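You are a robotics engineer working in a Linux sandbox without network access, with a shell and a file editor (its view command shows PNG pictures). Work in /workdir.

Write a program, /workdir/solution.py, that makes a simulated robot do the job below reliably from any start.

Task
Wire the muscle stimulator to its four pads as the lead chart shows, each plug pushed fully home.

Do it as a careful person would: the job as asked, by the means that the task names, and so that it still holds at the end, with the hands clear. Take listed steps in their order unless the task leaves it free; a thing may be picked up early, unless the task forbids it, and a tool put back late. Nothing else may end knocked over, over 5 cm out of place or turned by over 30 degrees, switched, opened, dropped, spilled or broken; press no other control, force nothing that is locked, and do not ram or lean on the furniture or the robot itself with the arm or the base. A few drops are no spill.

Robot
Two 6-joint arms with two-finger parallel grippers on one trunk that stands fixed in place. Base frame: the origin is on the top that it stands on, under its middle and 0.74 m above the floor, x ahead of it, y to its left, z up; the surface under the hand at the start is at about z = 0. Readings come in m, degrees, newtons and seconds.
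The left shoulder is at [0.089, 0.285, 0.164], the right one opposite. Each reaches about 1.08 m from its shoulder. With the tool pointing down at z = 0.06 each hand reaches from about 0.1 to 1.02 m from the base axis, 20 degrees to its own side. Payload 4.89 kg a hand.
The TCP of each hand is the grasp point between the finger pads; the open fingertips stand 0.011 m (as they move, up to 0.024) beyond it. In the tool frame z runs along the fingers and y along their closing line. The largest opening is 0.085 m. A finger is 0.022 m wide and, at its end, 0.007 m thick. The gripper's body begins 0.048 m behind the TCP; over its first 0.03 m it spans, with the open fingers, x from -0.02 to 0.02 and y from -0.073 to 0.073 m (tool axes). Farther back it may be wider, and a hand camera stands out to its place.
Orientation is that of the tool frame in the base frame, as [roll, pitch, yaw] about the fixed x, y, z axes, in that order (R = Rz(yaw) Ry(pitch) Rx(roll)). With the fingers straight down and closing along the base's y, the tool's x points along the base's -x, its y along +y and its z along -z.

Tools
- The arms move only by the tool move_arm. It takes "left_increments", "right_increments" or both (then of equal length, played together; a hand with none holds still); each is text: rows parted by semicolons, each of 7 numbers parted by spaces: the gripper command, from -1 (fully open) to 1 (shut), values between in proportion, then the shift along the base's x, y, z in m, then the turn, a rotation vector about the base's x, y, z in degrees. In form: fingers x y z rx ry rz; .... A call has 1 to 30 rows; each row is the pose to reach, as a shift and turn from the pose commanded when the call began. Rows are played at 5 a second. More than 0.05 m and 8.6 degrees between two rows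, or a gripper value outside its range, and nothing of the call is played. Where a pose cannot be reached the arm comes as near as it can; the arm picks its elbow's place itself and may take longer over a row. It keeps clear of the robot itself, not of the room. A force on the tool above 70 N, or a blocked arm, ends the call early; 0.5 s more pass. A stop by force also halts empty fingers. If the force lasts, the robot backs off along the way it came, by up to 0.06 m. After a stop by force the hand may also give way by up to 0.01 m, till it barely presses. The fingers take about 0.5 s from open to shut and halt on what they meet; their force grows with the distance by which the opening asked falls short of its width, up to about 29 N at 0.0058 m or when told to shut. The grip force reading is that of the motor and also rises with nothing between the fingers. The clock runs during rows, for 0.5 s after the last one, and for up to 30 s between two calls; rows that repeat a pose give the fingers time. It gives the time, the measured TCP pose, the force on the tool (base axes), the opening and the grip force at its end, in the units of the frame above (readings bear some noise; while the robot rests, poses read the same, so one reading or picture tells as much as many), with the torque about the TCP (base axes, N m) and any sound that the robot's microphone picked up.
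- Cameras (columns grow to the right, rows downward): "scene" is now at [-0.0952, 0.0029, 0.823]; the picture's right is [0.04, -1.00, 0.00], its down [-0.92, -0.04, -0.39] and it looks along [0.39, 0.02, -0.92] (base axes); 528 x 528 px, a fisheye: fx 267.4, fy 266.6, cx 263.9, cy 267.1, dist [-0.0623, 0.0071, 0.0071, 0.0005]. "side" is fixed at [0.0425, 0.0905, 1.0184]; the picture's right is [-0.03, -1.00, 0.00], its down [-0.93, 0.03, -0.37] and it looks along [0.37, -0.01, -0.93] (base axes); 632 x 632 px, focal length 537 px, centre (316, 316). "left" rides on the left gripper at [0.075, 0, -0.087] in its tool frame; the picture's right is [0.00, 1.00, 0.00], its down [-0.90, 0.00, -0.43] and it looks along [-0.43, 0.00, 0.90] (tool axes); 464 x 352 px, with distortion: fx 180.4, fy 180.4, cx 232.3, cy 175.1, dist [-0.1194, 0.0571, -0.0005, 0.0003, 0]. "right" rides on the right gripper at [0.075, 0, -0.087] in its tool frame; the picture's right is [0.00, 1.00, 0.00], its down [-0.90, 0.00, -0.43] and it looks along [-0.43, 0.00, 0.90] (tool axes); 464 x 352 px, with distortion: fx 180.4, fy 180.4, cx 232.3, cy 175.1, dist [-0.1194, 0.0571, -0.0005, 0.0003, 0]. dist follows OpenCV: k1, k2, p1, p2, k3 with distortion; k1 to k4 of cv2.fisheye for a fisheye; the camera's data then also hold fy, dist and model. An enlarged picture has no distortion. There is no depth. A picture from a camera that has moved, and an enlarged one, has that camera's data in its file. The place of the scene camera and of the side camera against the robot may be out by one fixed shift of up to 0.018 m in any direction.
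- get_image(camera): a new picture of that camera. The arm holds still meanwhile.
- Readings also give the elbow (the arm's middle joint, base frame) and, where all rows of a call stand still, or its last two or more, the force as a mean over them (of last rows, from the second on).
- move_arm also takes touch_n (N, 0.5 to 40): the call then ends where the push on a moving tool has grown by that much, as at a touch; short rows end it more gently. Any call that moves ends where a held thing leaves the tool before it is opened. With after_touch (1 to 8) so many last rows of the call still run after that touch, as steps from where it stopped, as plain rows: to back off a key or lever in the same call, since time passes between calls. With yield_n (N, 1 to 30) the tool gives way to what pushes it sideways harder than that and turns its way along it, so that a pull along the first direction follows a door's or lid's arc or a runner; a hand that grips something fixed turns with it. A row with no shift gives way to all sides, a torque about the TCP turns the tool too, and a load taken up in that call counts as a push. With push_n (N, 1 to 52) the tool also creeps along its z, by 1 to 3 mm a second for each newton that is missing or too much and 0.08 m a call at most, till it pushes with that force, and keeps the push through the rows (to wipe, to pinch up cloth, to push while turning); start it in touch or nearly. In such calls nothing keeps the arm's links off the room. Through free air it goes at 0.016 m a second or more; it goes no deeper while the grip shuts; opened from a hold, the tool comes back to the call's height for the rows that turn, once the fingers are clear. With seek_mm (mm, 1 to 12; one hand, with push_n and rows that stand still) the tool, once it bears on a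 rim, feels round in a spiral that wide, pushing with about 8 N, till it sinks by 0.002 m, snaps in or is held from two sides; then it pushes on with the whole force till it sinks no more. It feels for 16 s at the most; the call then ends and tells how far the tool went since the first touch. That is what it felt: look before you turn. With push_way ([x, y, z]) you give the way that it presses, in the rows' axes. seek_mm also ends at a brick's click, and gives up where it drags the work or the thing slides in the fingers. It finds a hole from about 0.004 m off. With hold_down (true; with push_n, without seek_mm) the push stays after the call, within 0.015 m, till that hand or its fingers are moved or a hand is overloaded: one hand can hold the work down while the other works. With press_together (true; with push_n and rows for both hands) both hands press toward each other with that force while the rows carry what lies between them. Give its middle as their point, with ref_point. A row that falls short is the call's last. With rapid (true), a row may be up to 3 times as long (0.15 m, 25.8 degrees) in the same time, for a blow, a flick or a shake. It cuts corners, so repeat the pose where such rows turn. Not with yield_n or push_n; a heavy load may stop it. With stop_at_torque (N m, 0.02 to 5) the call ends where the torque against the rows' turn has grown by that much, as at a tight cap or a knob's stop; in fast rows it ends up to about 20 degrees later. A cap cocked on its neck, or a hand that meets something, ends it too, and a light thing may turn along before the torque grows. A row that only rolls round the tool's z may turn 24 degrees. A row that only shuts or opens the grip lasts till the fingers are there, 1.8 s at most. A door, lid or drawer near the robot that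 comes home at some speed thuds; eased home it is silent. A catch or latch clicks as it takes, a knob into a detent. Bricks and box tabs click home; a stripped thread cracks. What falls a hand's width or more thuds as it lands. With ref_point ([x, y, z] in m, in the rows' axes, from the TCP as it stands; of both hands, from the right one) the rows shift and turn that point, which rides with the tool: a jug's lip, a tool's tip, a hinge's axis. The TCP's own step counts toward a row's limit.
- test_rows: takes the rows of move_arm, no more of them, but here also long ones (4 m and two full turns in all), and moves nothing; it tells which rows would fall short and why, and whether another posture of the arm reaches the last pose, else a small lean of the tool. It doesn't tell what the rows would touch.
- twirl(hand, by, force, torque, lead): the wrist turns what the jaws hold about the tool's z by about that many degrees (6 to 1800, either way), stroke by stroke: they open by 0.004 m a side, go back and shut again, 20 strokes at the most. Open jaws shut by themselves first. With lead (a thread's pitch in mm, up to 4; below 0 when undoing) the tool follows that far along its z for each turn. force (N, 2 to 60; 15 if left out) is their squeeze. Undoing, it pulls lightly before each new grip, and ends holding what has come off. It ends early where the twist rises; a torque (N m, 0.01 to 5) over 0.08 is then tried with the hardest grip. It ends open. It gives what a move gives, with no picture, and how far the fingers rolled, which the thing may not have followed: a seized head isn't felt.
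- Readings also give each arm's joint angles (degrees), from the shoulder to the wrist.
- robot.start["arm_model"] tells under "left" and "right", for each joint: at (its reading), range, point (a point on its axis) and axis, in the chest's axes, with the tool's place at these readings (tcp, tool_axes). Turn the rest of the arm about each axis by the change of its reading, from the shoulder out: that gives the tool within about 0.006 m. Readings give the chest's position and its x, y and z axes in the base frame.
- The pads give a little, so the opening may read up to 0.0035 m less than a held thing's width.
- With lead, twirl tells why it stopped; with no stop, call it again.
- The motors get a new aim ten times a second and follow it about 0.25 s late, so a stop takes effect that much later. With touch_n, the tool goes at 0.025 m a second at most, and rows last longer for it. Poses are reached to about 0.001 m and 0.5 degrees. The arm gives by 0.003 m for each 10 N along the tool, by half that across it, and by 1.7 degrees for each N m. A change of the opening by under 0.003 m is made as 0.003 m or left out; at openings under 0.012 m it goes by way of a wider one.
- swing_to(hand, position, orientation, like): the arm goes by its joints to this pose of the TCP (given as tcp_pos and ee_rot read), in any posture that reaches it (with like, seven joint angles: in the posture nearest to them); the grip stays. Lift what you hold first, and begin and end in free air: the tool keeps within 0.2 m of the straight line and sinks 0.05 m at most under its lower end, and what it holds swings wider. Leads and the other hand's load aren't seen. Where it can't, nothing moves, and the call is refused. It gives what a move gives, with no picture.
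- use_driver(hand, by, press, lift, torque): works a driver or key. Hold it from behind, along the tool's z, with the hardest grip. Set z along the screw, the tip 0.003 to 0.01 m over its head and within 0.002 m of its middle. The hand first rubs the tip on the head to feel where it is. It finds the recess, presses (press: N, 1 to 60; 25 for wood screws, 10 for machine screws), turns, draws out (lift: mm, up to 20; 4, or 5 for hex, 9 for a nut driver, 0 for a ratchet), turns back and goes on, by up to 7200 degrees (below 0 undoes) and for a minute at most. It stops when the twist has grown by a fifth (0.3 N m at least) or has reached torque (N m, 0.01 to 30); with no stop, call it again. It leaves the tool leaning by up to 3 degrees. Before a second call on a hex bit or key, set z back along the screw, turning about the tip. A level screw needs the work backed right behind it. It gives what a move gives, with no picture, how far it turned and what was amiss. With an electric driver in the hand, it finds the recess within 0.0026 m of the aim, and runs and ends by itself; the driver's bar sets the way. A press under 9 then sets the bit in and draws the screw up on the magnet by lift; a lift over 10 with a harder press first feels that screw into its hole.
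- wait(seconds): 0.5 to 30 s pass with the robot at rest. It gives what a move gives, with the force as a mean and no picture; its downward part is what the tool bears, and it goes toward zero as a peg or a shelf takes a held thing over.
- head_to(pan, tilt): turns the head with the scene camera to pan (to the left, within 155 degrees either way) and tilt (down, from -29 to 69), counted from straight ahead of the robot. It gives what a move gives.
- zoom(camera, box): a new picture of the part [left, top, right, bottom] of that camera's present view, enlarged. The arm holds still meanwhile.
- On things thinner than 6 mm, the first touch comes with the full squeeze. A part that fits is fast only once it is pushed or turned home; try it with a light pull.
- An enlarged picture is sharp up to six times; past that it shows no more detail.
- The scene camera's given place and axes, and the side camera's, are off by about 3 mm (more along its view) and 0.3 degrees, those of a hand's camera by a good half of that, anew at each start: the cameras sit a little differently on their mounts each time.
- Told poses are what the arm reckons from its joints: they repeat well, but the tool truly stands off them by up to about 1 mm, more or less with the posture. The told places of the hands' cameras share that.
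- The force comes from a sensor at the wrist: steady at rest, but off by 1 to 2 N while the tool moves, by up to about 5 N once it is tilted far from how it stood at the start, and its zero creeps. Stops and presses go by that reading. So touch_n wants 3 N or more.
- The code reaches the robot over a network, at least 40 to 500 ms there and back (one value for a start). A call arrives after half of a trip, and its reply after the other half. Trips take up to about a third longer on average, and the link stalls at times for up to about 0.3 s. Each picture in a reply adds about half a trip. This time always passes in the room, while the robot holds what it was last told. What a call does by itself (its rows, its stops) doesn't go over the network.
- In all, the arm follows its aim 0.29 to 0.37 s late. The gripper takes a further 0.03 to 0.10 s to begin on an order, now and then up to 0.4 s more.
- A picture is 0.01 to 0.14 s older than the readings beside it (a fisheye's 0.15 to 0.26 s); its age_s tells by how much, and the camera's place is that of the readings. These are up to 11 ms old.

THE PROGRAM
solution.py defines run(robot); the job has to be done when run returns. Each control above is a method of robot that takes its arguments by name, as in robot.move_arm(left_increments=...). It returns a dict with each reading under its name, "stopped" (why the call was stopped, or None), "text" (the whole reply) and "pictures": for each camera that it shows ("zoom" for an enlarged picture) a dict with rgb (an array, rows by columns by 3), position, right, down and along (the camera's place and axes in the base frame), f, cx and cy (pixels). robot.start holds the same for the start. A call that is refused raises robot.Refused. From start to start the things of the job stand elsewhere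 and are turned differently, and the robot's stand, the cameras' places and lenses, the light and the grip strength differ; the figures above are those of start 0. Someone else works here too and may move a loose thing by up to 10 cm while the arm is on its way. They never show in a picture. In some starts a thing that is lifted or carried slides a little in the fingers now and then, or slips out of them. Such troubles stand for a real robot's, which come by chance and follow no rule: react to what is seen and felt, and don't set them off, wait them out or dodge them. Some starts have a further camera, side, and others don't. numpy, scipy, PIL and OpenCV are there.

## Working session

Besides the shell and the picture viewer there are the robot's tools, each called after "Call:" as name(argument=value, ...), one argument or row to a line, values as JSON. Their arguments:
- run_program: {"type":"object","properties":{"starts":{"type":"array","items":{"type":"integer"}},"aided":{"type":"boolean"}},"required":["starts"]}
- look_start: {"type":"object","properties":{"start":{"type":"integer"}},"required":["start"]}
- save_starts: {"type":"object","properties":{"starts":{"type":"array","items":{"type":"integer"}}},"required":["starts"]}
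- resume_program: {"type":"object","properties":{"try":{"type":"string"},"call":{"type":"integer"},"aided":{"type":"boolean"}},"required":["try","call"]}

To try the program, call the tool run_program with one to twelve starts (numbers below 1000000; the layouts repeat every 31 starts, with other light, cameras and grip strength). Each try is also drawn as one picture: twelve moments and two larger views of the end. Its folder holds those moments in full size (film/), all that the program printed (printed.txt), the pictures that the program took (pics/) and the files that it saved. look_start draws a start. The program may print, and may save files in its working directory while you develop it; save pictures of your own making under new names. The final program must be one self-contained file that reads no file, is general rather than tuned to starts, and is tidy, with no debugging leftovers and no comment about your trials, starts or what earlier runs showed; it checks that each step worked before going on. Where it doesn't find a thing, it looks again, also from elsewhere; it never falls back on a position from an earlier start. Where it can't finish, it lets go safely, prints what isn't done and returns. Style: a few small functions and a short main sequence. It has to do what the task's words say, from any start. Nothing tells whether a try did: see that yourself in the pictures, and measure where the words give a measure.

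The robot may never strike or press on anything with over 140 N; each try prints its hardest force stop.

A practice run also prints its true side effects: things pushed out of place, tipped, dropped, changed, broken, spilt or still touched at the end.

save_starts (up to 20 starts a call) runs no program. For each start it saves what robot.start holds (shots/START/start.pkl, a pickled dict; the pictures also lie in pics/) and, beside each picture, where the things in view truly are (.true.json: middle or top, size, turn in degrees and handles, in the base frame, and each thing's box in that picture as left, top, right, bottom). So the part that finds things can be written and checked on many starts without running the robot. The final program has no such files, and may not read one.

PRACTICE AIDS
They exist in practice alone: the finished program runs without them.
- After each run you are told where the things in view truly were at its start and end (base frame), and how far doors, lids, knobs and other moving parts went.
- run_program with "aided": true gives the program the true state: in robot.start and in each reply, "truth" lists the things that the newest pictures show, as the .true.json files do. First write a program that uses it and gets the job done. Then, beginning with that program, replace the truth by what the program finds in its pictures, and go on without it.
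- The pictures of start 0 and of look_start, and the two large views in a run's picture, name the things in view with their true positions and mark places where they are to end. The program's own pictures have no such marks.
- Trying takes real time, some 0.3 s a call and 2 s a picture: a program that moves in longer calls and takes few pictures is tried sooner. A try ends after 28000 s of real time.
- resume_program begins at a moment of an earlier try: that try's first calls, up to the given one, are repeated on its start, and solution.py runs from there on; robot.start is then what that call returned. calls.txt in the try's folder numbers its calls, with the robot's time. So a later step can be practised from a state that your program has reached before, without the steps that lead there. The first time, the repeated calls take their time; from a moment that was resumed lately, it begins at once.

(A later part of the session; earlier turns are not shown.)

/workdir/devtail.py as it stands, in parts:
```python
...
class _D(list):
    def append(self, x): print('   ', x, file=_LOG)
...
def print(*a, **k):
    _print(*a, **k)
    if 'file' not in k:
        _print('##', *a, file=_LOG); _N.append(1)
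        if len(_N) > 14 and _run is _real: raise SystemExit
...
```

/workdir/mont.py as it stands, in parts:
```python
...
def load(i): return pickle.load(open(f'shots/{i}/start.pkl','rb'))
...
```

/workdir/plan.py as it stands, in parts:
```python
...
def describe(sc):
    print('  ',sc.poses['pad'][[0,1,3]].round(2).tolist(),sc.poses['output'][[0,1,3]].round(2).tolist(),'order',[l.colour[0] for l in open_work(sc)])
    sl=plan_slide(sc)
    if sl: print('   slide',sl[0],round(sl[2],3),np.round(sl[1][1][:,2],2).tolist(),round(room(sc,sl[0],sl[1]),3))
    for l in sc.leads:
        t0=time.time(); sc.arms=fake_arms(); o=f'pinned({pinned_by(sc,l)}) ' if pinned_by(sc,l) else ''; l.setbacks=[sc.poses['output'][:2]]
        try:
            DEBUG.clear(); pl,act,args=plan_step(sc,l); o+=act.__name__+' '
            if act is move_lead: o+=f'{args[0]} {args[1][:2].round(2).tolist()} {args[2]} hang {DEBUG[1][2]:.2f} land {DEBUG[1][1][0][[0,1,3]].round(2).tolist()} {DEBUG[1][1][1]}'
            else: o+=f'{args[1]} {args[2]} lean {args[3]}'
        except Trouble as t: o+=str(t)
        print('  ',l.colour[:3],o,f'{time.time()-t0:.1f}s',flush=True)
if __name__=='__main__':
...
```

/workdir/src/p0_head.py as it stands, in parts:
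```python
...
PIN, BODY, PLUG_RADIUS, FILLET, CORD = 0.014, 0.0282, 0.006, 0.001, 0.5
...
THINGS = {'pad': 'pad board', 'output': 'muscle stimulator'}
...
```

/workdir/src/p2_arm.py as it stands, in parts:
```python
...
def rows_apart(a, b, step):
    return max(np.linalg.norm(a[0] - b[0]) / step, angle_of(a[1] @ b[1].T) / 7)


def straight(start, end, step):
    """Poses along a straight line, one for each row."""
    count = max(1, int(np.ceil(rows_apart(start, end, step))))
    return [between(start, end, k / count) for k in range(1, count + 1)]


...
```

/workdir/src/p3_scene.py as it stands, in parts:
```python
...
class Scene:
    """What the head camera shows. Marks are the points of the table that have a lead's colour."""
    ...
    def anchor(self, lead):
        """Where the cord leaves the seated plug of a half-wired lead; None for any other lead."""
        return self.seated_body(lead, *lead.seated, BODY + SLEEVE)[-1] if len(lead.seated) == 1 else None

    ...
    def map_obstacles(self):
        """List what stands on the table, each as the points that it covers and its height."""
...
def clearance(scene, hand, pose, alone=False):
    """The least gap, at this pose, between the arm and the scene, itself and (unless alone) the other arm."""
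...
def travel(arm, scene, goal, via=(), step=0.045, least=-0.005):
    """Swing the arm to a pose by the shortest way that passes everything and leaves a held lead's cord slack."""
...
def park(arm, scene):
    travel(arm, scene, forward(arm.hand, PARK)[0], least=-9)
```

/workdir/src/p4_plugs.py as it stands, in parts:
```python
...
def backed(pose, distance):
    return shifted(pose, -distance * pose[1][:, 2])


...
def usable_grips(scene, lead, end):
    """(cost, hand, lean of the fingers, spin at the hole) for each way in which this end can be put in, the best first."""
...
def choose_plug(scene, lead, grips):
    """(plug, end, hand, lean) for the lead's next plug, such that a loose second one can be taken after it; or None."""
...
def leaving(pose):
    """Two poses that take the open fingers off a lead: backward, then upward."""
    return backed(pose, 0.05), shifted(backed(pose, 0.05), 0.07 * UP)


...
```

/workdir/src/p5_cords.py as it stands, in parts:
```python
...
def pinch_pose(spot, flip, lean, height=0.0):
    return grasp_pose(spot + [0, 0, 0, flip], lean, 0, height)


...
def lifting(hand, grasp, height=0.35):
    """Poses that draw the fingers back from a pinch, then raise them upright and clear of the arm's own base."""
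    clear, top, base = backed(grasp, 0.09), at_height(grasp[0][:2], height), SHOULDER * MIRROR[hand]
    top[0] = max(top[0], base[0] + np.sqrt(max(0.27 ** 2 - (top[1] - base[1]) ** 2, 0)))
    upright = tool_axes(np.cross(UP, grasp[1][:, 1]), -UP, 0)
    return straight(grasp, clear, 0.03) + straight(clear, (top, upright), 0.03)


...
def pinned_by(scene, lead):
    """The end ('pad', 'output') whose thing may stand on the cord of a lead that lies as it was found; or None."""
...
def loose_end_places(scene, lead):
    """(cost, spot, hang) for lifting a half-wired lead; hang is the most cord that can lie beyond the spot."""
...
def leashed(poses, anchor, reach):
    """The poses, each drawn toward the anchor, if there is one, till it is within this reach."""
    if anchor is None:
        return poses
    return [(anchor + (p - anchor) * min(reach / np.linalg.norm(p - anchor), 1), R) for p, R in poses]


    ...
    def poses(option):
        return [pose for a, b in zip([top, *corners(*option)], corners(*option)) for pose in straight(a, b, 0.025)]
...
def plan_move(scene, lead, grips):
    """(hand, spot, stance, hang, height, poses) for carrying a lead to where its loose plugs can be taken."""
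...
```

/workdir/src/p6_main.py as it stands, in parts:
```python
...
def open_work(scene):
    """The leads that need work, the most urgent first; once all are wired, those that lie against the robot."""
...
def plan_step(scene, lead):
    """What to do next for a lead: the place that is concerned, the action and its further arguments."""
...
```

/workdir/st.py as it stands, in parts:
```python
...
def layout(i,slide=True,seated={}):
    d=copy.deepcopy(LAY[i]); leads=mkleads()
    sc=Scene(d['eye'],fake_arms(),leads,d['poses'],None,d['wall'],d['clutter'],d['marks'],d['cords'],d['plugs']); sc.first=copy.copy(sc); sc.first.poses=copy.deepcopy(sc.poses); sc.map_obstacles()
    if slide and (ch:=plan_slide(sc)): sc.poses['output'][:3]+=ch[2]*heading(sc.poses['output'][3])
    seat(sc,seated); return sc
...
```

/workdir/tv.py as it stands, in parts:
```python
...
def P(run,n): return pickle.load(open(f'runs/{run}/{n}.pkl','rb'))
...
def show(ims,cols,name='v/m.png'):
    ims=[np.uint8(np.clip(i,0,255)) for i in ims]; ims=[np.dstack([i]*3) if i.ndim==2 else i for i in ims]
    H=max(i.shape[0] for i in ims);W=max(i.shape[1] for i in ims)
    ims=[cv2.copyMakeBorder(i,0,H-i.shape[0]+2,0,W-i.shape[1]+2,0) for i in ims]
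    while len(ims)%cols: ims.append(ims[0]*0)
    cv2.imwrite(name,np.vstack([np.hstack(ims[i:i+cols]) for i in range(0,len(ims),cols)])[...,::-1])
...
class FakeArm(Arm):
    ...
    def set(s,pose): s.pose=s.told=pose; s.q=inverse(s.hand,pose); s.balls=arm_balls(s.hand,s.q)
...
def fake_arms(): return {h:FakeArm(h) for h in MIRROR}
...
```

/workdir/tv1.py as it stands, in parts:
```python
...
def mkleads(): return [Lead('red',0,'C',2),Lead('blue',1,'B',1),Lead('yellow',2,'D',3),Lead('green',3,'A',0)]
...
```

```bash
cd /workdir && cat st.py; echo ------; cat hw.py; echo -----; cat tv.py; echo ----; cat tv1.py; echo -----; cat devtail.py; echo ----; cat st1.py; cat sv.py
```

```text
# offline helpers: layouts -> scenes
from tv1 import *
import pickle, copy
LAY=pickle.load(open('lay.pkl','rb'))
def layout(i,slide=True,seated={}):
    d=copy.deepcopy(LAY[i]); leads=mkleads()
    sc=Scene(d['eye'],fake_arms(),leads,d['poses'],None,d['wall'],d['clutter'],d['marks'],d['cords'],d['plugs']); sc.first=copy.copy(sc); sc.first.poses=copy.deepcopy(sc.poses); sc.map_obstacles()
    if slide and (ch:=plan_slide(sc)): sc.poses['output'][:3]+=ch[2]*heading(sc.poses['output'][3])
    seat(sc,seated); return sc
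def seat(sc,seated):
    for l in sc.leads: l.seated={e:None for e in seated.get(l.colour,())}; l.gaps={e:0 for e in l.seated}
    sc.map_obstacles()
------
# collect all half-wired states from the logs
from sv import *
import pickle
out=[]
for run in sys.argv[1:]:
    L=[l for l in open(f'runs/{run}/log.txt') if "'work'" in l]
    for k,l in enumerate(L,1):
        m=re.search(r"'work', '(\w+)', \['(\w+)'\], '(plug_in|move_lead)'",l)
        if m:
            try: sc,pics=state(run,k)
            except Exception as e: print(run,k,e); continue
            lead=next(x for x in sc.leads if x.colour==m[1])
            if len(lead.seated)!=1: print(run,k,'seated?',lead.seated); continue
            im=draw(sc,pics); sc.arms=None; sc.first=None; sc.obstacles=None
            out.append(dict(run=run,k=k,colour=m[1],act=m[3],seated={x.colour:list(x.seated) for x in sc.leads},im=im,**{a:getattr(sc,a) for a in ('eye','poses','wall','clutter','marks','cords','plugs')}))
pickle.dump(out,open(f'hw_{sys.argv[1]}.pkl','wb')); print(len(out))
-----
import pickle,time,glob
exec(''.join(open(f).read() for f in sorted(glob.glob('src/p[0-8]*.py'))))
np.set_printoptions(precision=1,suppress=True,linewidth=200)
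def P(run,n): return pickle.load(open(f'runs/{run}/{n}.pkl','rb'))
def survey_data(i):
    D=[P(f'012_start{i}',f's{k}') for k in (0,1,2,3)]; T={}
    for d in D:
        for t in d['truth']: T[(t['name'],tuple(t['centre']))]=t
    return [d['pic'] for d in D[1:]],list(T.values())
def show(ims,cols,name='v/m.png'):
    ims=[np.uint8(np.clip(i,0,255)) for i in ims]; ims=[np.dstack([i]*3) if i.ndim==2 else i for i in ims]
    H=max(i.shape[0] for i in ims);W=max(i.shape[1] for i in ims)
    ims=[cv2.copyMakeBorder(i,0,H-i.shape[0]+2,0,W-i.shape[1]+2,0) for i in ims]
    while len(ims)%cols: ims.append(ims[0]*0)
    cv2.imwrite(name,np.vstack([np.hstack(ims[i:i+cols]) for i in range(0,len(ims),cols)])[...,::-1])
def vis(V): return np.exp(V)*150-12
def Z(run,n): return P(run,f'z{n:03d}')
def scene_of(run,n,seated={}):
    from tv1 import FakeHead,mkleads
    leads=mkleads()
    for l in leads: l.seated={e:None for e in seated.get(l.colour,())}; l.gaps={e:0 for e in l.seated}
    chart=[z for z in (Z(run,k) for k in range(1,6)) if z['who'].startswith('look<look_at_chart')][-1]['pic']
    import re
    m=re.search(r"'shift', array\(\[(.*?)\]",open(f'runs/{run}/log.txt').read()); sh=np.array(eval('['+m.group(1)+']')) if m else 0
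    pics=[dict(p,position=p['position']+sh) for p in (Z(run,n+k)['pic'] for k in range(3))]; chart=dict(chart,position=chart['position']+sh)
    return survey(FakeHead(pics,chart),fake_arms(),leads),pics
def gaps(scene,hand,pose):
    q=inverse(hand,pose)
    if q is None: return None
    (_, links, base), tool = forward(hand, q), hand_balls(pose); balls = np.vstack([tool, links])
    g=[scene.wall - 0.005 - (balls[:, 1] + balls[:, 3]).max(), np.subtract(*np.vstack([tool[~FINGER_BALLS], links])[:, 2:].T).min() + 0.01]
    for tree, top in scene.obstacles: g.append((np.hypot(tree.query(balls[:, :2])[0], np.maximum(balls[:, 2] - top, 0)) - balls[:, 3]).min())
    for ours, theirs, kept in ((balls[:len(tool) + 6], base, 0.036), (tool, links[-9:], 0.03),(tool, links[8:14], 0.03), (balls, scene.arms[OTHER[hand]].balls, 0.028),(balls,POST_BALLS,0)):
        g.append((cdist(ours[:, :3], theirs[:, :3]) - ours[:, 3:] - theirs[:, 3]).min() - kept)
    return np.round(q).astype(int).tolist(),np.round(np.array(g)*1e3).astype(int).tolist()
def tcp(z,h='right'): return np.array(z['read'][h+'_tcp_pos']),Rotation.from_euler('xyz',z['read'][h+'_ee_rot'],degrees=True).as_matrix()

class FakeArm(Arm):
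    def __init__(s,hand): s.hand=hand; s.taken_at=s.anchor=None; s.bracing=False; s.width=0.012; s.opening=GAPE; s.force=np.zeros(3); s.rows=0; s.set(forward(hand,PARK)[0])
    def set(s,pose): s.pose=s.told=pose; s.q=inverse(s.hand,pose); s.balls=arm_balls(s.hand,s.q)
    def play(s,poses,**o):
        s.rows+=len(poses); s.set(poses[-1]); s.force=np.array([0,0,o.get('push_n',0.)]); return True
def fake_arms(): return {h:FakeArm(h) for h in MIRROR}
check_seats=lambda *a: None
----
from tv import *
import tv
import sys
def draw(scene,pics,z=0.004):
    step=0.002; xy=grid((0,-0.5),(0.66,1.0),step); im=np.ascontiguousarray(np.uint8(np.clip(vis(top_view(pics,at_height(xy,z)))*1.1,0,255))[::-1,::-1])
    def px(p): return (int(round((1.0-p[1])/step)),int(round((0.66-p[0])/step)))
    for p in scene.clutter: cv2.circle(im,px(p),0,(255,0,255),-1)
    cv2.line(im,px((0,scene.wall)),px((0.66,scene.wall)),(255,0,255),1)
    for c in HUES:
        for p in scene.cords[c]: cv2.line(im,px(p[:3]-0.004*heading(p[3])),px(p[:3]+0.004*heading(p[3])),(0,0,0),1)
        for p in scene.plugs[c]: cv2.circle(im,px(p),5,(255,255,255),1); cv2.line(im,px(p),px(p[:3]+0.035*heading(p[3])),(0,255,255),1)
    for pose,box in ((scene.poses['pad'],BOARD),(scene.poses['output'],CASE)):
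        cv2.polylines(im,[np.int32([px(placed(pose,[u,v,0])) for u,v in ((box[0],box[2]),(box[1],box[2]),(box[1],box[3]),(box[0],box[3]))])],True,(255,128,0),1)
    return im
class FakeHead(Head):
    def __init__(s,pics,chart=None): s.pics=list(pics); s.chart=chart; s.first=None
    def look_over(s,*a): return s.pics.pop(0)
    def behind_chart(s,xy): return np.zeros(xy.shape[:-1],bool) if s.chart is None else Head.behind_chart(s,xy)
def mkleads(): return [Lead('red',0,'C',2),Lead('blue',1,'B',1),Lead('yellow',2,'D',3),Lead('green',3,'A',0)]
def chartpic(pics):
    for p in pics:
        try: find_bars(p); return p
        except Trouble: pass
if __name__=='__main__':
    ims=[]
    for i in map(int,sys.argv[1:]):
        pics,T=survey_data(i); t0=time.time(); sc=survey(FakeHead(pics,chartpic(pics)),fake_arms(),mkleads()); ims.append(draw(sc,pics)); print(i,round(time.time()-t0,1),round(sc.wall,3),[len(sc.cords[c]) for c in HUES],[len(sc.plugs[c]) for c in HUES])
    show(ims,2)
-----


# ---- dev wrapper
import pickle, time, sys
np.set_printoptions(precision=4, suppress=True, linewidth=220)
_LOG = open('log.txt', 'w', buffering=1)
class _D(list):
    def append(self, x): print('   ', x, file=_LOG)
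DEBUG = _D()
class _Spy:
    def __init__(s, r): s.r, s.start, s.Refused, s.n, s.calls, s.last, s.t0 = r, r.start, r.Refused, 0, 0, r.start, time.time()
    def __getattr__(s, name):
        def call(**kw):
            out = getattr(s.r, name)(**kw); s.calls += 1
            f = sys._getframe(1); who = []
            while f and len(who) < 4:
                if f.f_code.co_name not in ('play', 'follow', 'go', '<listcomp>', 'call', '<lambda>'): who.append(f.f_code.co_name)
                f = f.f_back
            who = '<'.join(who[:3])
            if name == 'move_arm':
                s.last = out; h = 'left' if 'left_increments' in kw else 'right'
                print(s.calls, f"t{out['t']:.0f}", who, h[0], np.array(out[h+'_tcp_pos']), np.round(out[h+'_ee_rot']).astype(int).tolist(), 'F', out[h+'_wrist_force'], 'w', out[h+'_width'], out[h+'_finger_force'], ('oF '+str(out[OTHER[h]+'_wrist_force'])) if np.abs(out[OTHER[h]+'_wrist_force']).max()>4 else '', [l for l in out['text'].split('\n') if 'sound' in l or 'click' in l or 'thud' in l or 'hear' in l or 'hardest' in l] or '', (out['stopped'] or '')[:90].replace('stopped in ','').replace('the force on the tool changed by as much as was asked','TOUCH'), file=_LOG)
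            elif name == 'zoom':
                pic = out['pictures']['zoom']; s.n += 1
                pickle.dump({'pic': pic, 'who': who, 'cam': kw['camera'], 'truth': out.get('truth'), 'read': {k: v for k, v in s.last.items() if k not in ('pictures', 'truth', 'arm_model')}}, open(f'z{s.n:03d}.pkl', 'wb'))
                print(s.calls, f'z{s.n:03d}', who, kw['camera'], f'real {time.time()-s.t0:.0f}', file=_LOG)
            return out
        return call
_run = globals().get('trial') or run
_print = print
def print(*a, **k):
    _print(*a, **k)
    if 'file' not in k:
        _print('##', *a, file=_LOG); _N.append(1)
        if len(_N) > 14 and _run is _real: raise SystemExit
_N, _real = [], run
def run(robot):
    with suppress(SystemExit): _run(_Spy(robot))
----
from st import *
for i in map(int,sys.argv[1:]):
    sc=layout(i); print('layout',i,sc.poses['pad'][[0,1,3]].round(2).tolist(),sc.poses['output'][[0,1,3]].round(3).tolist(),flush=True)
    for l in sc.leads:
        row=[]
        for name,seated in (('none',{}),('all',{m.colour:('pad','output') for m in sc.leads if m is not l}|{l.colour:('pad',)})):
            seat(sc,seated)
            try: g=usable_grips(sc,l,'output'); row.append(' '.join(f'{h[0]}{le}:{c*1e3:.0f}' for c,h,le,s in g))
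            except Trouble: row.append('NONE')
        print('  ',l.output+1,' | '.join(row),flush=True)
# sv.py run item... : top views of the surveys before these work items
from tv1 import *
import re
def state(run,k):
    L=open(f'runs/{run}/log.txt').read().split('\n'); W=[i for i,l in enumerate(L) if "'work'" in l]+[len(L)-1]; i=W[k-1]
    Zs=[(j,int(re.search(r' z(\d+)',L[j]).group(1))) for j in range(i) if 'look<look_over<survey' in L[j]][-3:]
    seated={}; end=None; fl=0
    for l in L[Zs[0][0]:i]:
        if "('flat'" in l:
            y=eval(re.search(r'array\((\[.*\])\)',l).group(1)); end=y
        m=re.search(r"'seat', '(\w+)', ([-\d.]+)",l)
        if m and float(m.group(2))>0.4: seated.setdefault(m.group(1),[]).append(end)
    sc,pics=scene_of(run,Zs[0][1])
    seated={c:['pad' if abs(y[1]-sc.poses['pad'][1])<0.05 else 'output' for y in v] for c,v in seated.items()}
    return scene_of(run,Zs[0][1],seated)
if __name__=='__main__':
    ims=[]; run=sys.argv[1]
    for a in sys.argv[2:]:
        if ':' in a: run,a=a.split(':')
        sc,pics=state(run,int(a)); im=draw(sc,pics)[20:,70:680].copy(); cv2.putText(im,f'{run} {a}',(3,14),0,0.5,(255,255,0),1); ims.append(im)
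    show(ims,2 if len(ims)<7 else 3)
```

```bash
cd /workdir && cat > hw2.py <<'EOF'
# test the planner on the collected half-wired states
from tv1 import *
import pickle, copy, traceback
def mk(d):
    d=copy.deepcopy(d); leads=mkleads()
    for l in leads:
        l.seated={e:None for e in d['seated'][l.colour]}; l.gaps={e:0 for e in l.seated}; l.moved=bool(l.seated)
    sc=Scene(d['eye'],fake_arms(),leads,d['poses'],None,d['wall'],d['clutter'],d['marks'],d['cords'],d['plugs']); sc.first=copy.copy(sc); sc.map_obstacles()
    return sc,next(l for l in leads if l.colour==d['colour'])
def px(p): return (int(round((1.0-p[1])/0.002)),int(round((0.66-p[0])/0.002)))
if __name__=='__main__':
    D=pickle.load(open(sys.argv[1],'rb')); ims=[]
    only=sys.argv[2] if len(sys.argv)>2 else 'move_lead'
    for i,d in enumerate(D):
        if d['act']!=only and only!='all': continue
        sc,lead=mk(d); t0=time.time(); im=d['im'].copy()
        try:
            loose=[e for e in THINGS if e not in lead.seated]
            grips={e:usable_grips(sc,lead,e) for e in loose}; t1=time.time()
            cp=choose_plug(sc,lead,grips); t2=time.time()
            pl=loose_end_places(sc,lead)
            for c,s,h in pl: cv2.circle(im,px(s),2,(255,int(255*h/0.3),0),-1)
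            hand,spot,stance,hang,height,path=plan_move(sc,lead,grips); t3=time.time()
            cv2.circle(im,px(spot),8,(255,255,0),2); cv2.polylines(im,[np.int32([px(p[0]) for p in path])],False,(0,255,0),1); cv2.circle(im,px(path[-1][0]),4,(0,255,0),1)
            arm=sc.arms[hand]; ok='ok'
            try:
                travel(arm,sc,backed(pinch_pose(spot,*stance),0.09)); arm.set(pinch_pose(spot,*stance)); arm.anchor=sc.anchor(lead)
                up=leashed(lifting(hand,arm.told,height),arm.anchor,CORD-hang); P=up+straight(up[-1],path[0],0.025)+path[1:]
                ok+=f' clr {min(clearance(sc,hand,p) for p in P)*1e3:.0f} maxrow {max(rows_apart(a,b,0.05) for a,b in zip(P,P[1:])):.2f} maxd {max(np.linalg.norm(p[0]-arm.anchor) for p in P):.2f}'
            except Trouble as e: ok=str(e)
            print(i,d['run'],d['k'],d['colour'],loose,len(sc.plugs[lead.colour]),'plug?',bool(cp),len(pl),hand,spot.round(2).tolist(),stance,f'hang {hang:.2f} h {height:.2f} t {t1-t0:.1f} {t2-t1:.1f} {t3-t2:.1f}',ok,flush=True)
        except Trouble as e: print(i,d['run'],d['k'],d['colour'],'TROUBLE',e,f'{time.time()-t0:.1f}',flush=True)
        im=im[20:,70:680].copy(); cv2.putText(im,f"{i} {d['colour']}",(3,14),0,0.5,(255,255,0),1); ims.append(im)
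    for k in range(0,len(ims),9): show(ims[k:k+9],3,f'v/hw_{sys.argv[1][3:6]}_{k//9}.png')
EOF
(timeout 550 python hw2.py hw_028_start1.pkl > /tmp/a.txt 2>&1 & timeout 550 python hw2.py hw_030_start3.pkl > /tmp/b.txt 2>&1; wait); cat /tmp/a.txt /tmp/b.txt
```

```text
4 028_start14 5 green ['output'] 1 plug? False 13 right [0.18, 0.08, 0.0, 170.0] (200, 0) hang 0.00 h 0.21 t 1.6 0.0 0.9 ok clr 26 maxrow 0.60 maxd 0.42
8 028_start14 10 red ['output'] 1 plug? True 2 right [0.17, 0.08, 0.0, 240.0] (0, 0) hang 0.00 h 0.21 t 1.2 0.0 1.0 ok clr 25 maxrow 0.60 maxd 0.31
9 028_start14 11 red ['output'] 1 plug? False 8 right [0.17, 0.04, 0.0, 130.0] (0, 0) hang 0.06 h 0.27 t 1.2 0.0 1.0 ok clr 22 maxrow 0.98 maxd 0.40
12 028_start14 18 red ['output'] 1 plug? False 6 right [0.18, 0.1, 0.0, 50.0] (160, 20) hang 0.00 h 0.21 t 1.3 0.0 2.2 ok clr 23 maxrow 0.96 maxd 0.31
13 028_start14 19 red ['output'] 1 plug? False 10 right [0.15, 0.07, 0.0, 100.0] (0, 0) hang 0.00 h 0.21 t 1.3 0.0 2.1 ok clr 25 maxrow 0.96 maxd 0.30
14 028_start14 20 red ['output'] 1 plug? False 9 right [0.15, 0.07, 0.0, 100.0] (0, 0) hang 0.00 h 0.21 t 1.4 0.0 2.1 ok clr 25 maxrow 0.96 maxd 0.30
15 028_start14 21 red ['output'] 1 plug? False 8 right [0.15, 0.07, 0.0, 100.0] (0, 0) hang 0.00 h 0.21 t 1.4 0.0 2.2 ok clr 25 maxrow 0.96 maxd 0.30
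16 028_start14 22 red ['output'] 1 plug? False 10 right [0.15, 0.07, 0.0, 100.0] (180, 0) hang 0.00 h 0.21 t 1.4 0.0 2.1 ok clr 25 maxrow 0.98 maxd 0.32
17 028_start14 23 red ['output'] 1 plug? False 10 right [0.15, 0.07, 0.0, 100.0] (0, 0) hang 0.00 h 0.21 t 1.4 0.0 2.2 ok clr 25 maxrow 0.96 maxd 0.30
18 028_start14 24 red ['output'] 1 plug? False 10 right [0.15, 0.07, 0.0, 100.0] (180, 0) hang 0.00 h 0.21 t 1.4 0.0 2.1 ok clr 25 maxrow 0.98 maxd 0.32
19 028_start14 25 red ['output'] 1 plug? False 10 right [0.15, 0.07, 0.0, 100.0] (180, 0) hang 0.00 h 0.21 t 1.4 0.0 2.2 ok clr 25 maxrow 0.98 maxd 0.32
20 028_start14 26 red ['output'] 1 plug? False 10 right [0.15, 0.07, 0.0, 100.0] (180, 0) hang 0.00 h 0.21 t 1.4 0.0 2.1 ok clr 25 maxrow 0.98 maxd 0.32
24 028_start6 9 blue ['output'] 1 plug? False 8 left [0.23, -0.02, 0.0, 230.0] (180, 0) hang 0.00 h 0.21 t 0.7 0.0 1.8 ok clr 25 maxrow 0.63 maxd 0.33
27 028_start6 12 blue ['output'] 1 plug? True 12 right [0.15, 0.1, 0.0, 160.0] (0, 0) hang 0.00 h 0.21 t 0.7 0.0 1.8 ok clr 25 maxrow 0.95 maxd 0.26
29 028_start6 21 yellow ['output'] 1 plug? False 8 right [0.26, 0.02, 0.0, 260.0] (180, 0) hang 0.00 h 0.21 t 1.4 0.0 1.5 ok clr 26 maxrow 0.60 maxd 0.26
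34 028_start8 12 red TROUBLE there is no room to move it 1.9
36 030_start14 4 green ['pad'] 1 plug? False 5 left [0.46, 0.55, 0.0, 90.0] (0, 0) hang 0.00 h 0.21 t 0.3 0.0 3.5 ok clr 28 maxrow 0.60 maxd 0.41
40 030_start14 14 yellow ['pad'] 1 plug? False 4 right [0.27, 0.33, 0.0, 50.0] (0, 0) hang 0.03 h 0.24 t 0.4 0.0 2.0 ok clr 7 maxrow 0.95 maxd 0.43
41 030_start14 15 yellow ['pad'] 1 plug? False 10 left [0.36, 0.61, 0.0, 40.0] (0, 0) hang 0.06 h 0.27 t 0.4 0.0 2.8 ok clr 26 maxrow 0.99 maxd 0.40
42 030_start14 16 yellow ['pad'] 1 plug? False 11 left [0.2, 0.62, 0.0, 200.0] (-20, 20) hang 0.00 h 0.21 t 0.4 0.0 5.1 ok clr 36 maxrow 0.95 maxd 0.46
45 030_start14 20 red ['output'] 1 plug? False 9 left [0.06, 0.07, 0.0, 310.0] (0, 20) hang 0.00 h 0.21 t 1.4 0.0 3.6 ok clr 14 maxrow 0.71 maxd 0.34
7 030_start5 9 yellow ['pad'] 1 plug? False 12 left [0.17, 0.63, 0.0, 140.0] (0, -20) hang 0.00 h 0.21 t 0.4 0.0 4.3 ok clr 18 maxrow 0.95 maxd 0.46
11 030_start6 4 green ['output'] 1 plug? False 8 left [0.38, 0.19, 0.0, 290.0] (200, -20) hang 0.00 h 0.21 t 1.6 0.0 1.3 ok clr 10 maxrow 0.71 maxd 0.33
16 033_start14 9 red ['output'] 1 plug? False 8 right [0.27, 0.09, 0.01, 0.0] (0, 0) hang 0.05 h 0.26 t 1.2 0.0 1.1 ok clr 31 maxrow 0.60 maxd 0.37
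17 033_start14 14 red ['output'] 1 plug? False 8 left [0.22, 0.07, 0.0, 200.0] (0, -20) hang 0.00 h 0.21 t 1.2 0.0 1.6 ok clr 15 maxrow 0.98 maxd 0.32
19 033_start14 16 red ['output'] 1 plug? False 8 right [0.22, 0.07, 0.0, 210.0] (0, 20) hang 0.00 h 0.21 t 1.2 0.0 1.8 ok clr 22 maxrow 0.92 maxd 0.32
20 033_start14 19 red ['output'] 1 plug? False 8 right [0.22, 0.07, 0.0, 210.0] (0, 20) hang 0.00 h 0.21 t 1.2 0.0 1.8 ok clr 22 maxrow 0.92 maxd 0.32
23 033_start20 10 red ['output'] 1 plug? False 14 right [0.36, -0.06, 0.0, 300.0] (0, 0) hang 0.00 h 0.21 t 0.7 0.0 1.5 ok clr 32 maxrow 0.86 maxd 0.37
26 033_start4 4 green ['pad'] 1 plug? False 4 right [0.24, 0.3, 0.01, 20.0] (0, 0) hang 0.00 h 0.21 t 0.2 0.0 1.8 ok clr 12 maxrow 0.93 maxd 0.26
28 033_start4 7 green ['pad'] 1 plug? False 5 right [0.24, 0.3, 0.01, 20.0] (0, 0) hang 0.00 h 0.21 t 0.2 0.0 1.4 ok clr 14 maxrow 0.97 maxd 0.32
29 033_start4 9 green ['pad'] 1 plug? False 4 right [0.24, 0.3, 0.01, 20.0] (0, 0) hang 0.00 h 0.21 t 0.3 0.0 1.6 ok clr 14 maxrow 0.97 maxd 0.36
32 033_start4 14 green ['pad'] 1 plug? False 4 right [0.24, 0.3, 0.01, 20.0] (0, 0) hang 0.00 h 0.21 t 0.3 0.0 2.2 ok clr 14 maxrow 0.98 maxd 0.33
```

View /workdir/v/hw_030_0.png

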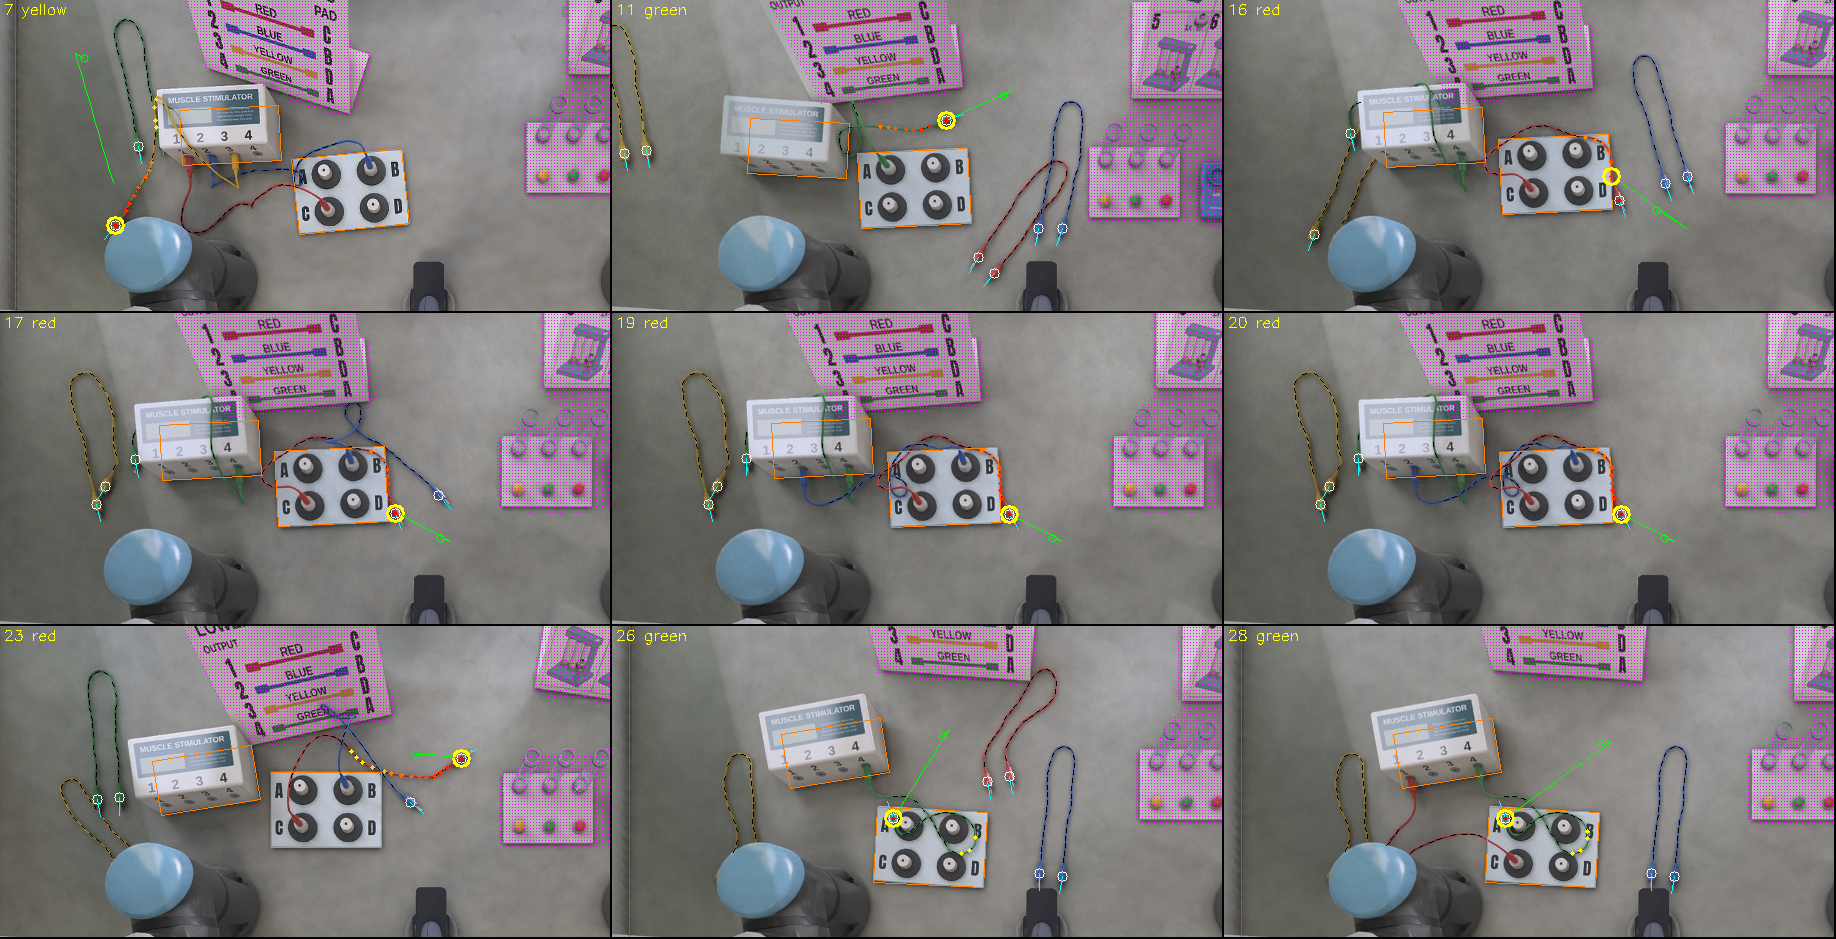

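View /workdir/v/hw_028_1.png

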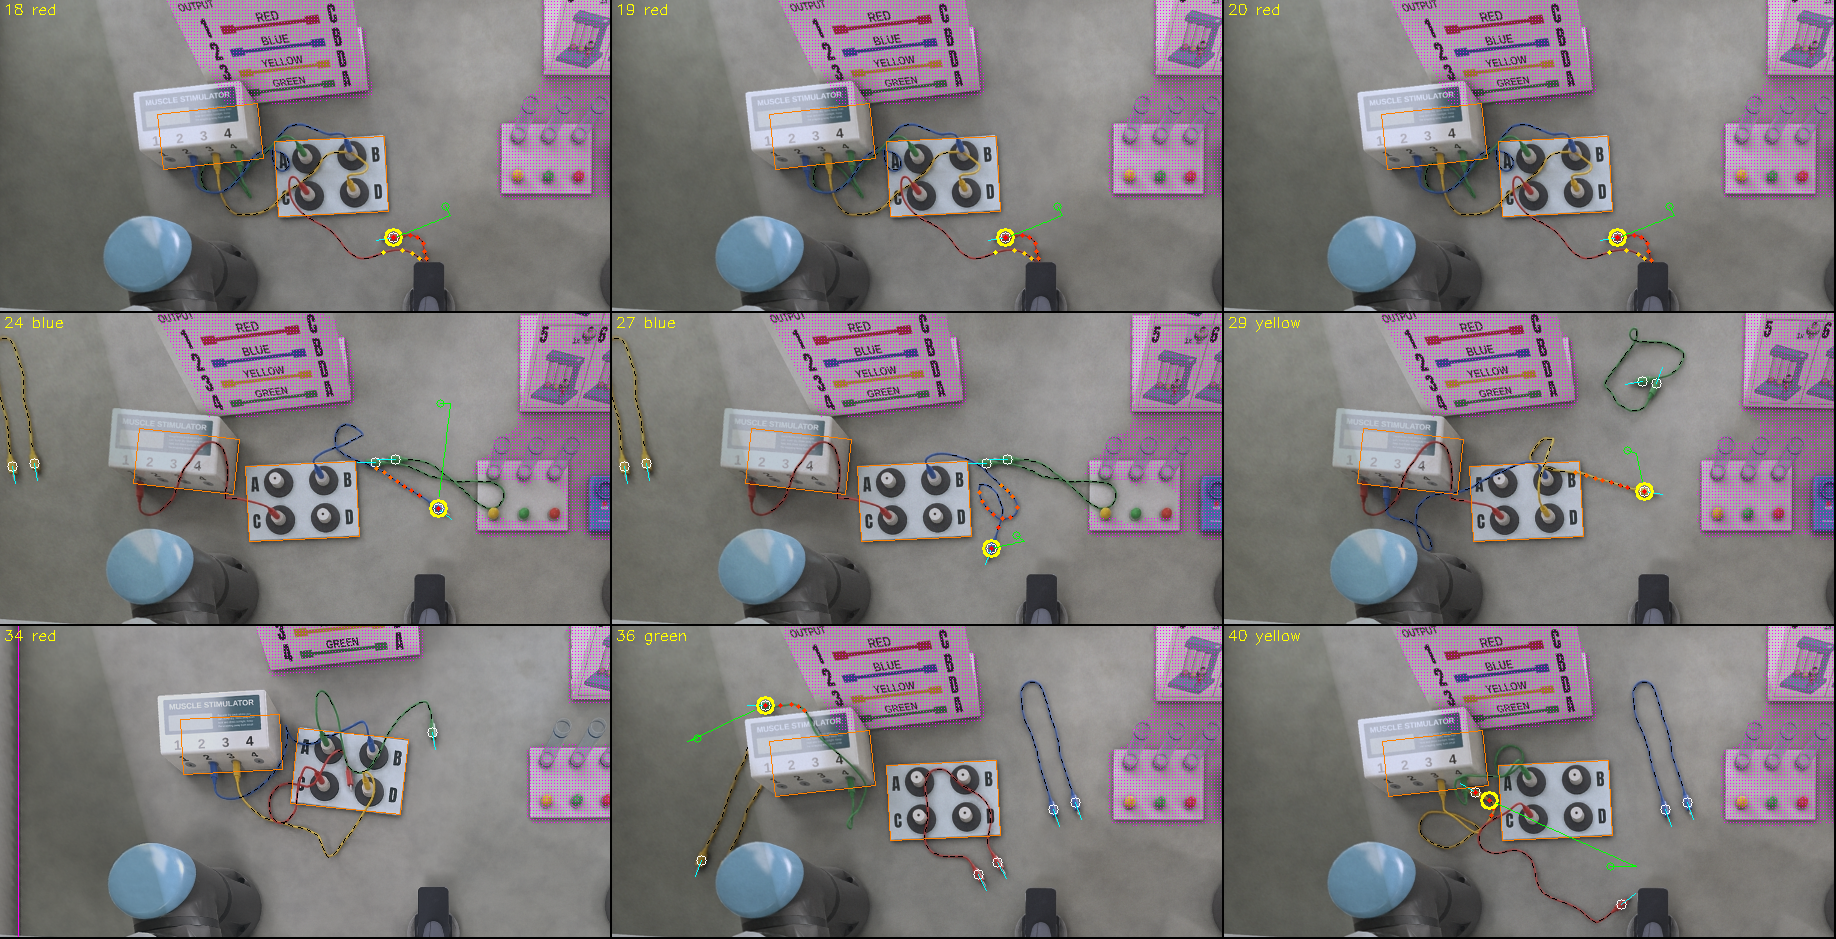

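```bash
cd /workdir && cat > st5.py <<'EOF'
# first plan for each lead of each layout, and whether the fake arms can run it
from st import *
for i in map(int,sys.argv[1:]):
    sc=layout(i); print('layout',i,sc.poses['pad'][[0,1,3]].round(2).tolist(),sc.poses['output'][[0,1,3]].round(3).tolist(),flush=True)
    for l in open_work(sc):
        t0=time.time()
        try:
            place,act,a=plan_step(sc,l); s=f'{act.__name__} {np.round(place,2).tolist()} pinned={pinned_by(sc,l)}'
            if act is plug_in: s+=f' {a[1:]}'
            if act is move_lead:
                hand,spot,stance,hang,height,path=a; s+=f' {hand} {stance} hang {hang:.2f} h {height:.2f} -> {path[-1][0].round(2).tolist()}'
                arm=sc.arms[hand]
                try:
                    travel(arm,sc,backed(pinch_pose(spot,*stance),0.09)); arm.set(pinch_pose(spot,*stance))
                    up=lifting(hand,arm.told,height); Q=up+straight(up[-1],path[0],0.025)+path[1:]
                    s+=f' clr {min(clearance(sc,hand,p) for p in Q)*1e3:.0f} maxrow {max(rows_apart(a,b,0.05) for a,b in zip(Q,Q[1:])):.2f}'
                    arm.set(leaving(path[-1])[1]); park(arm,sc)
                except Trouble as e: s+=' EXEC '+str(e)
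                sc.arms=fake_arms()
        except Trouble as e: s='TROUBLE '+str(e)
        print('  ',l.colour,s,f'{time.time()-t0:.1f}s',flush=True)
EOF
(timeout 570 python st5.py 0 1 2 3 4 5 6 7 > /tmp/a.txt 2>&1 & timeout 570 python st5.py 8 9 10 11 14 17 19 20 > /tmp/b.txt 2>&1; wait); cat /tmp/a.txt /tmp/b.txt
```

```text
layout 0 [0.2, 0.09, -3.0] [0.378, 0.202, 6.0]
   red plug_in [0.21, -0.15, 0.0, 170.0] pinned=None ('pad', 'right', 48) 2.9s
   blue plug_in [0.24, -0.24, 0.0, 220.0] pinned=None ('pad', 'right', 48) 1.8s
   green move_lead [0.54, 0.46, 0.0, 40.0] pinned=None left (0, 0) hang 0.24 h 0.47 -> [0.61, 0.45, 0.03] clr 31 maxrow 0.99 4.4s
   yellow plug_in [0.18, 0.32, 0.0, 190.0] pinned=None ('output', 'right', 16) 2.3s
layout 1 [0.33, 0.16, 6.0] [0.37, 0.424, 9.0]
   green move_lead [0.28, 0.59, 0.0, 170.0] pinned=output left (0, 0) hang 0.04 h 0.62 -> [0.15, 0.14, 0.04] clr 27 maxrow 0.60 5.7s
   red move_lead [0.55, 0.01, 0.0, 50.0] pinned=None right (180, -20) hang 0.25 h 0.46 -> [0.43, -0.06, 0.03] clr 17 maxrow 0.58 3.1s
   blue plug_in [0.14, -0.08, 0.0, 190.0] pinned=None ('pad', 'left', 48) 1.1s
   yellow move_lead [0.33, 0.7, 0.0, 40.0] pinned=None left (0, 0) hang 0.19 h 0.52 -> [0.6, 0.54, 0.03] clr 42 maxrow 0.99 3.4s
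layout 2 [0.3, 0.26, 6.0] [0.356, 0.498, -3.0]
   green move_lead [0.23, 0.62, 0.0, 170.0] pinned=output left (0, 20) hang 0.05 h 0.62 -> [0.56, 0.59, 0.04] clr 24 maxrow 0.91 6.8s
   red move_lead [0.15, 0.18, 0.0, 40.0] pinned=pad right (0, 0) hang 0.04 h 0.54 -> [0.18, 0.06, 0.04] clr 33 maxrow 0.95 2.9s
   blue move_lead [0.51, 0.02, 0.0, 90.0] pinned=None right (180, 0) hang 0.25 h 0.46 -> [0.53, -0.03, 0.03] clr 6 maxrow 0.60 3.4s
   yellow plug_in [0.29, 0.74, 0.0, 170.0] pinned=None ('output', 'left', 7) 0.9s
layout 3 [0.18, 0.06, 18.0] [0.392, 0.2, -6.0]
   green move_lead [0.34, 0.41, 0.0, 90.0] pinned=None left (0, 0) hang 0.25 h 0.46 -> [0.51, 0.36, 0.03] clr 31 maxrow 0.60 7.1s
   red plug_in [0.21, -0.2, 0.0, 150.0] pinned=None ('pad', 'right', 42) 1.6s
   blue move_lead [0.57, -0.29, 0.0, 170.0] pinned=None right (0, 0) hang 0.24 h 0.47 -> [0.58, -0.25, 0.03] clr 42 maxrow 0.83 4.1s
   yellow move_lead [0.37, 0.54, 0.0, 20.0] pinned=None left (0, 0) hang 0.13 h 0.58 -> [0.48, 0.35, 0.04] clr 12 maxrow 0.93 7.0s
layout 4 [0.18, 0.22, -3.0] [0.372, 0.418, 9.0]
   green move_lead [0.24, 0.47, 0.0, 160.0] pinned=output left (20, 20) hang 0.01 h 0.62 -> [0.54, 0.5, 0.04] clr 22 maxrow 0.95 6.1s
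   red move_lead [0.52, -0.03, 0.0, 20.0] pinned=None left (180, -20) hang 0.22 h 0.49 -> [0.39, 0.74, 0.03] clr 26 maxrow 0.58 7.6s
   blue plug_in [0.13, 0.0, 0.0, 170.0] pinned=None ('pad', 'left', 48) 1.4s
   yellow move_lead [0.35, 0.63, 0.0, 160.0] pinned=None left (0, 0) hang 0.17 h 0.54 -> [0.59, 0.64, 0.03] clr 42 maxrow 0.98 4.2s
layout 5 [0.23, 0.16, 6.0] [0.345, 0.402, 3.0]
   red plug_in [0.26, -0.04, 0.0, 160.0] pinned=None ('pad', 'left', 48) 1.8s
   blue move_lead [0.41, -0.14, 0.0, 90.0] pinned=None right (0, 0) hang 0.25 h 0.46 -> [0.41, -0.09, 0.03] clr 24 maxrow 0.60 3.3s
   green move_lead [0.56, 0.59, 0.0, 30.0] pinned=None left (180, 0) hang 0.24 h 0.47 -> [0.61, -0.16, 0.03] clr 26 maxrow 0.60 5.0s
   yellow plug_in [0.16, 0.69, 0.0, 170.0] pinned=None ('output', 'left', 7) 1.3s
layout 6 [0.25, 0.26, 3.0] [0.335, 0.49, -3.0]
   green move_lead [0.22, 0.61, 0.0, 160.0] pinned=output left (0, 20) hang 0.04 h 0.62 -> [0.35, 0.68, 0.04] clr 19 maxrow 0.60 8.6s
   red plug_in [0.11, 0.13, 0.0, 150.0] pinned=None ('pad', 'left', 48) 1.0s
   blue move_lead [0.41, -0.04, 0.0, 160.0] pinned=None right (0, 0) hang 0.25 h 0.46 -> [0.61, 0.09, 0.03] clr 33 maxrow 0.98 3.8s
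   yellow plug_in [0.32, 0.84, 0.0, 190.0] pinned=None ('output', 'left', -12) 1.0s
layout 7 [0.23, 0.15, -3.0] [0.36, 0.396, 0.0]
   red move_lead [0.45, 0.08, 0.0, 40.0] pinned=None right (180, 0) hang 0.12 h 0.53 -> [0.42, 0.13, 0.04] clr 17 maxrow 0.89 7.5s
   blue move_lead [0.4, -0.13, 0.0, 90.0] pinned=None right (0, 0) hang 0.25 h 0.46 -> [0.43, 0.0, 0.03] clr 30 maxrow 0.60 3.5s
   green move_lead [0.55, 0.65, 0.0, 160.0] pinned=None left (0, 0) hang 0.25 h 0.46 -> [0.61, 0.67, 0.03] clr 42 maxrow 0.60 4.5s
   yellow move_lead [0.3, 0.62, 0.0, 50.0] pinned=None left (0, 0) hang 0.25 h 0.46 -> [0.61, 0.65, 0.03] clr 42 maxrow 0.66 6.0s
layout 8 [0.35, 0.16, 0.0] [0.392, 0.41, 3.0]
   red move_lead [0.18, 0.08, 0.0, 160.0] pinned=pad right (0, 0) hang 0.04 h 0.62 -> [0.23, -0.04, 0.04] clr 33 maxrow 0.60 4.9s
   blue move_lead [0.61, -0.2, 0.0, 140.0] pinned=None right (0, 0) hang 0.25 h 0.46 -> [0.49, 0.11, 0.03] clr 18 maxrow 0.95 4.9s
   green move_lead [0.38, 0.59, 0.0, 10.0] pinned=None left (0, 0) hang 0.19 h 0.52 -> [0.22, -0.08, 0.03] clr 18 maxrow 1.00 6.3s
   yellow plug_in [0.32, 0.69, 0.0, 170.0] pinned=None ('output', 'left', -5) 1.6s
layout 9 [0.27, -0.03, -6.0] [0.356, 0.224, 6.0]
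   green move_lead [0.21, 0.31, 0.0, 0.0] pinned=output left (160, 20) hang 0.04 h 0.62 -> [0.56, 0.28, 0.04] clr 12 maxrow 0.95 8.3s
   red move_lead [0.26, -0.18, 0.0, 20.0] pinned=pad right (180, 0) hang 0.04 h 0.62 -> [0.28, -0.26, 0.04] clr 20 maxrow 0.60 5.4s
   blue move_lead [0.61, -0.28, 0.0, 40.0] pinned=None right (180, 0) hang 0.24 h 0.47 -> [0.44, -0.27, 0.03] clr 16 maxrow 0.60 6.0s
   yellow move_lead [0.43, 0.51, 0.0, 10.0] pinned=None left (0, 0) hang 0.09 h 0.62 -> [0.54, 0.29, 0.04] clr 14 maxrow 1.00 6.4s
layout 10 [0.21, -0.01, 0.0] [0.378, 0.194, -6.0]
   green move_lead [0.19, 0.26, 0.0, 0.0] pinned=output left (180, 35) hang 0.06 h 0.62 -> [0.26, -0.23, 0.04] clr 38 maxrow 0.60 5.8s
   red plug_in [0.37, -0.25, 0.0, 190.0] pinned=None ('pad', 'right', 42) 1.6s
   blue plug_in [0.33, -0.34, 0.0, 190.0] pinned=None ('pad', 'right', 48) 1.8s
   yellow plug_in [0.26, 0.46, 0.0, 150.0] pinned=None ('output', 'left', 16) 1.4s
layout 11 [0.26, 0.16, -3.0] [0.36, 0.396, 0.0]
   green move_lead [0.24, 0.43, 0.0, 170.0] pinned=None left (0, 20) hang 0.06 h 0.62 -> [0.28, 0.57, 0.04] clr 11 maxrow 0.57 9.2s
   red plug_in [0.18, -0.05, 0.0, 170.0] pinned=None ('pad', 'right', 42) 1.2s
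   blue move_lead [0.59, -0.17, 0.0, 130.0] pinned=None right (0, 0) hang 0.25 h 0.46 -> [0.37, -0.0, 0.03] clr 33 maxrow 0.60 6.4s
   yellow plug_in [0.31, 0.67, 0.0, 160.0] pinned=None ('output', 'left', 7) 1.6s
layout 14 [0.27, 0.2, 3.0] [0.334, 0.442, 3.0]
   green move_lead [0.23, 0.54, 0.0, 140.0] pinned=output left (-20, -35) hang 0.06 h 0.62 -> [0.41, 0.64, 0.04] clr 24 maxrow 0.71 6.2s
   red move_lead [0.15, 0.15, 0.0, 40.0] pinned=pad right (0, 0) hang 0.04 h 0.54 -> [0.21, -0.01, 0.04] clr 33 maxrow 0.71 3.9s
   yellow move_lead [0.2, 0.66, 0.0, 150.0] pinned=output left (0, 0) hang 0.05 h 0.62 -> [0.27, 0.63, 0.04] clr 30 maxrow 0.86 5.4s
   blue plug_in [0.27, -0.07, 0.0, 200.0] pinned=None ('pad', 'right', 48) 1.0s
layout 17 [0.3, 0.21, 3.0] [0.398, 0.466, 21.0]
   red move_lead [0.18, 0.13, 0.0, 150.0] pinned=pad right (0, 0) hang 0.04 h 0.54 -> [0.12, 0.12, 0.04] clr 36 maxrow 0.92 4.4s
   green move_lead [0.29, 0.6, 0.0, 20.0] pinned=output left (180, 0) hang 0.05 h 0.62 -> [0.27, 0.59, 0.04] clr 17 maxrow 0.60 6.7s
   blue move_lead [0.49, -0.14, 0.0, 130.0] pinned=None right (0, 0) hang 0.25 h 0.46 -> [0.46, 0.18, 0.03] clr 35 maxrow 0.89 4.2s
   yellow plug_in [0.26, 0.74, 0.0, 210.0] pinned=None ('output', 'left', -5) 1.2s
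layout 19 [0.23, 0.1, -9.0] [0.339, 0.352, 0.0]
   green move_lead [0.26, 0.49, 0.0, 160.0] pinned=output left (0, 20) hang 0.04 h 0.62 -> [0.25, 0.61, 0.04] clr 5 maxrow 0.60 9.5s
   red move_lead [0.47, -0.03, 0.0, 30.0] pinned=None right (180, -20) hang 0.24 h 0.47 -> [0.61, -0.23, 0.03] clr 26 maxrow 0.97 4.0s
   blue plug_in [0.09, -0.13, 0.0, 180.0] pinned=None ('pad', 'left', 48) 1.4s
   yellow plug_in [0.32, 0.57, 0.0, 160.0] pinned=None ('output', 'left', 7) 1.6s
layout 20 [0.25, 0.21, 0.0] [0.314, 0.449, 6.0]
   red move_lead [0.14, 0.13, 0.0, 170.0] pinned=pad right (0, 0) hang 0.06 h 0.54 -> [0.22, 0.01, 0.04] clr 33 maxrow 0.57 5.0s
   blue move_lead [0.38, -0.02, 0.0, 20.0] pinned=None right (0, 0) hang 0.24 h 0.47 -> [0.44, -0.04, 0.03] clr 15 maxrow 0.98 3.9s
   green move_lead [0.51, 0.68, 0.0, 160.0] pinned=None left (0, 0) hang 0.24 h 0.47 -> [0.59, 0.56, 0.03] clr 15 maxrow 0.93 4.4s
   yellow move_lead [0.28, 0.73, 0.0, 30.0] pinned=None left (0, 0) hang 0.16 h 0.55 -> [0.49, 0.78, 0.03] clr 42 maxrow 0.94 2.8s
```

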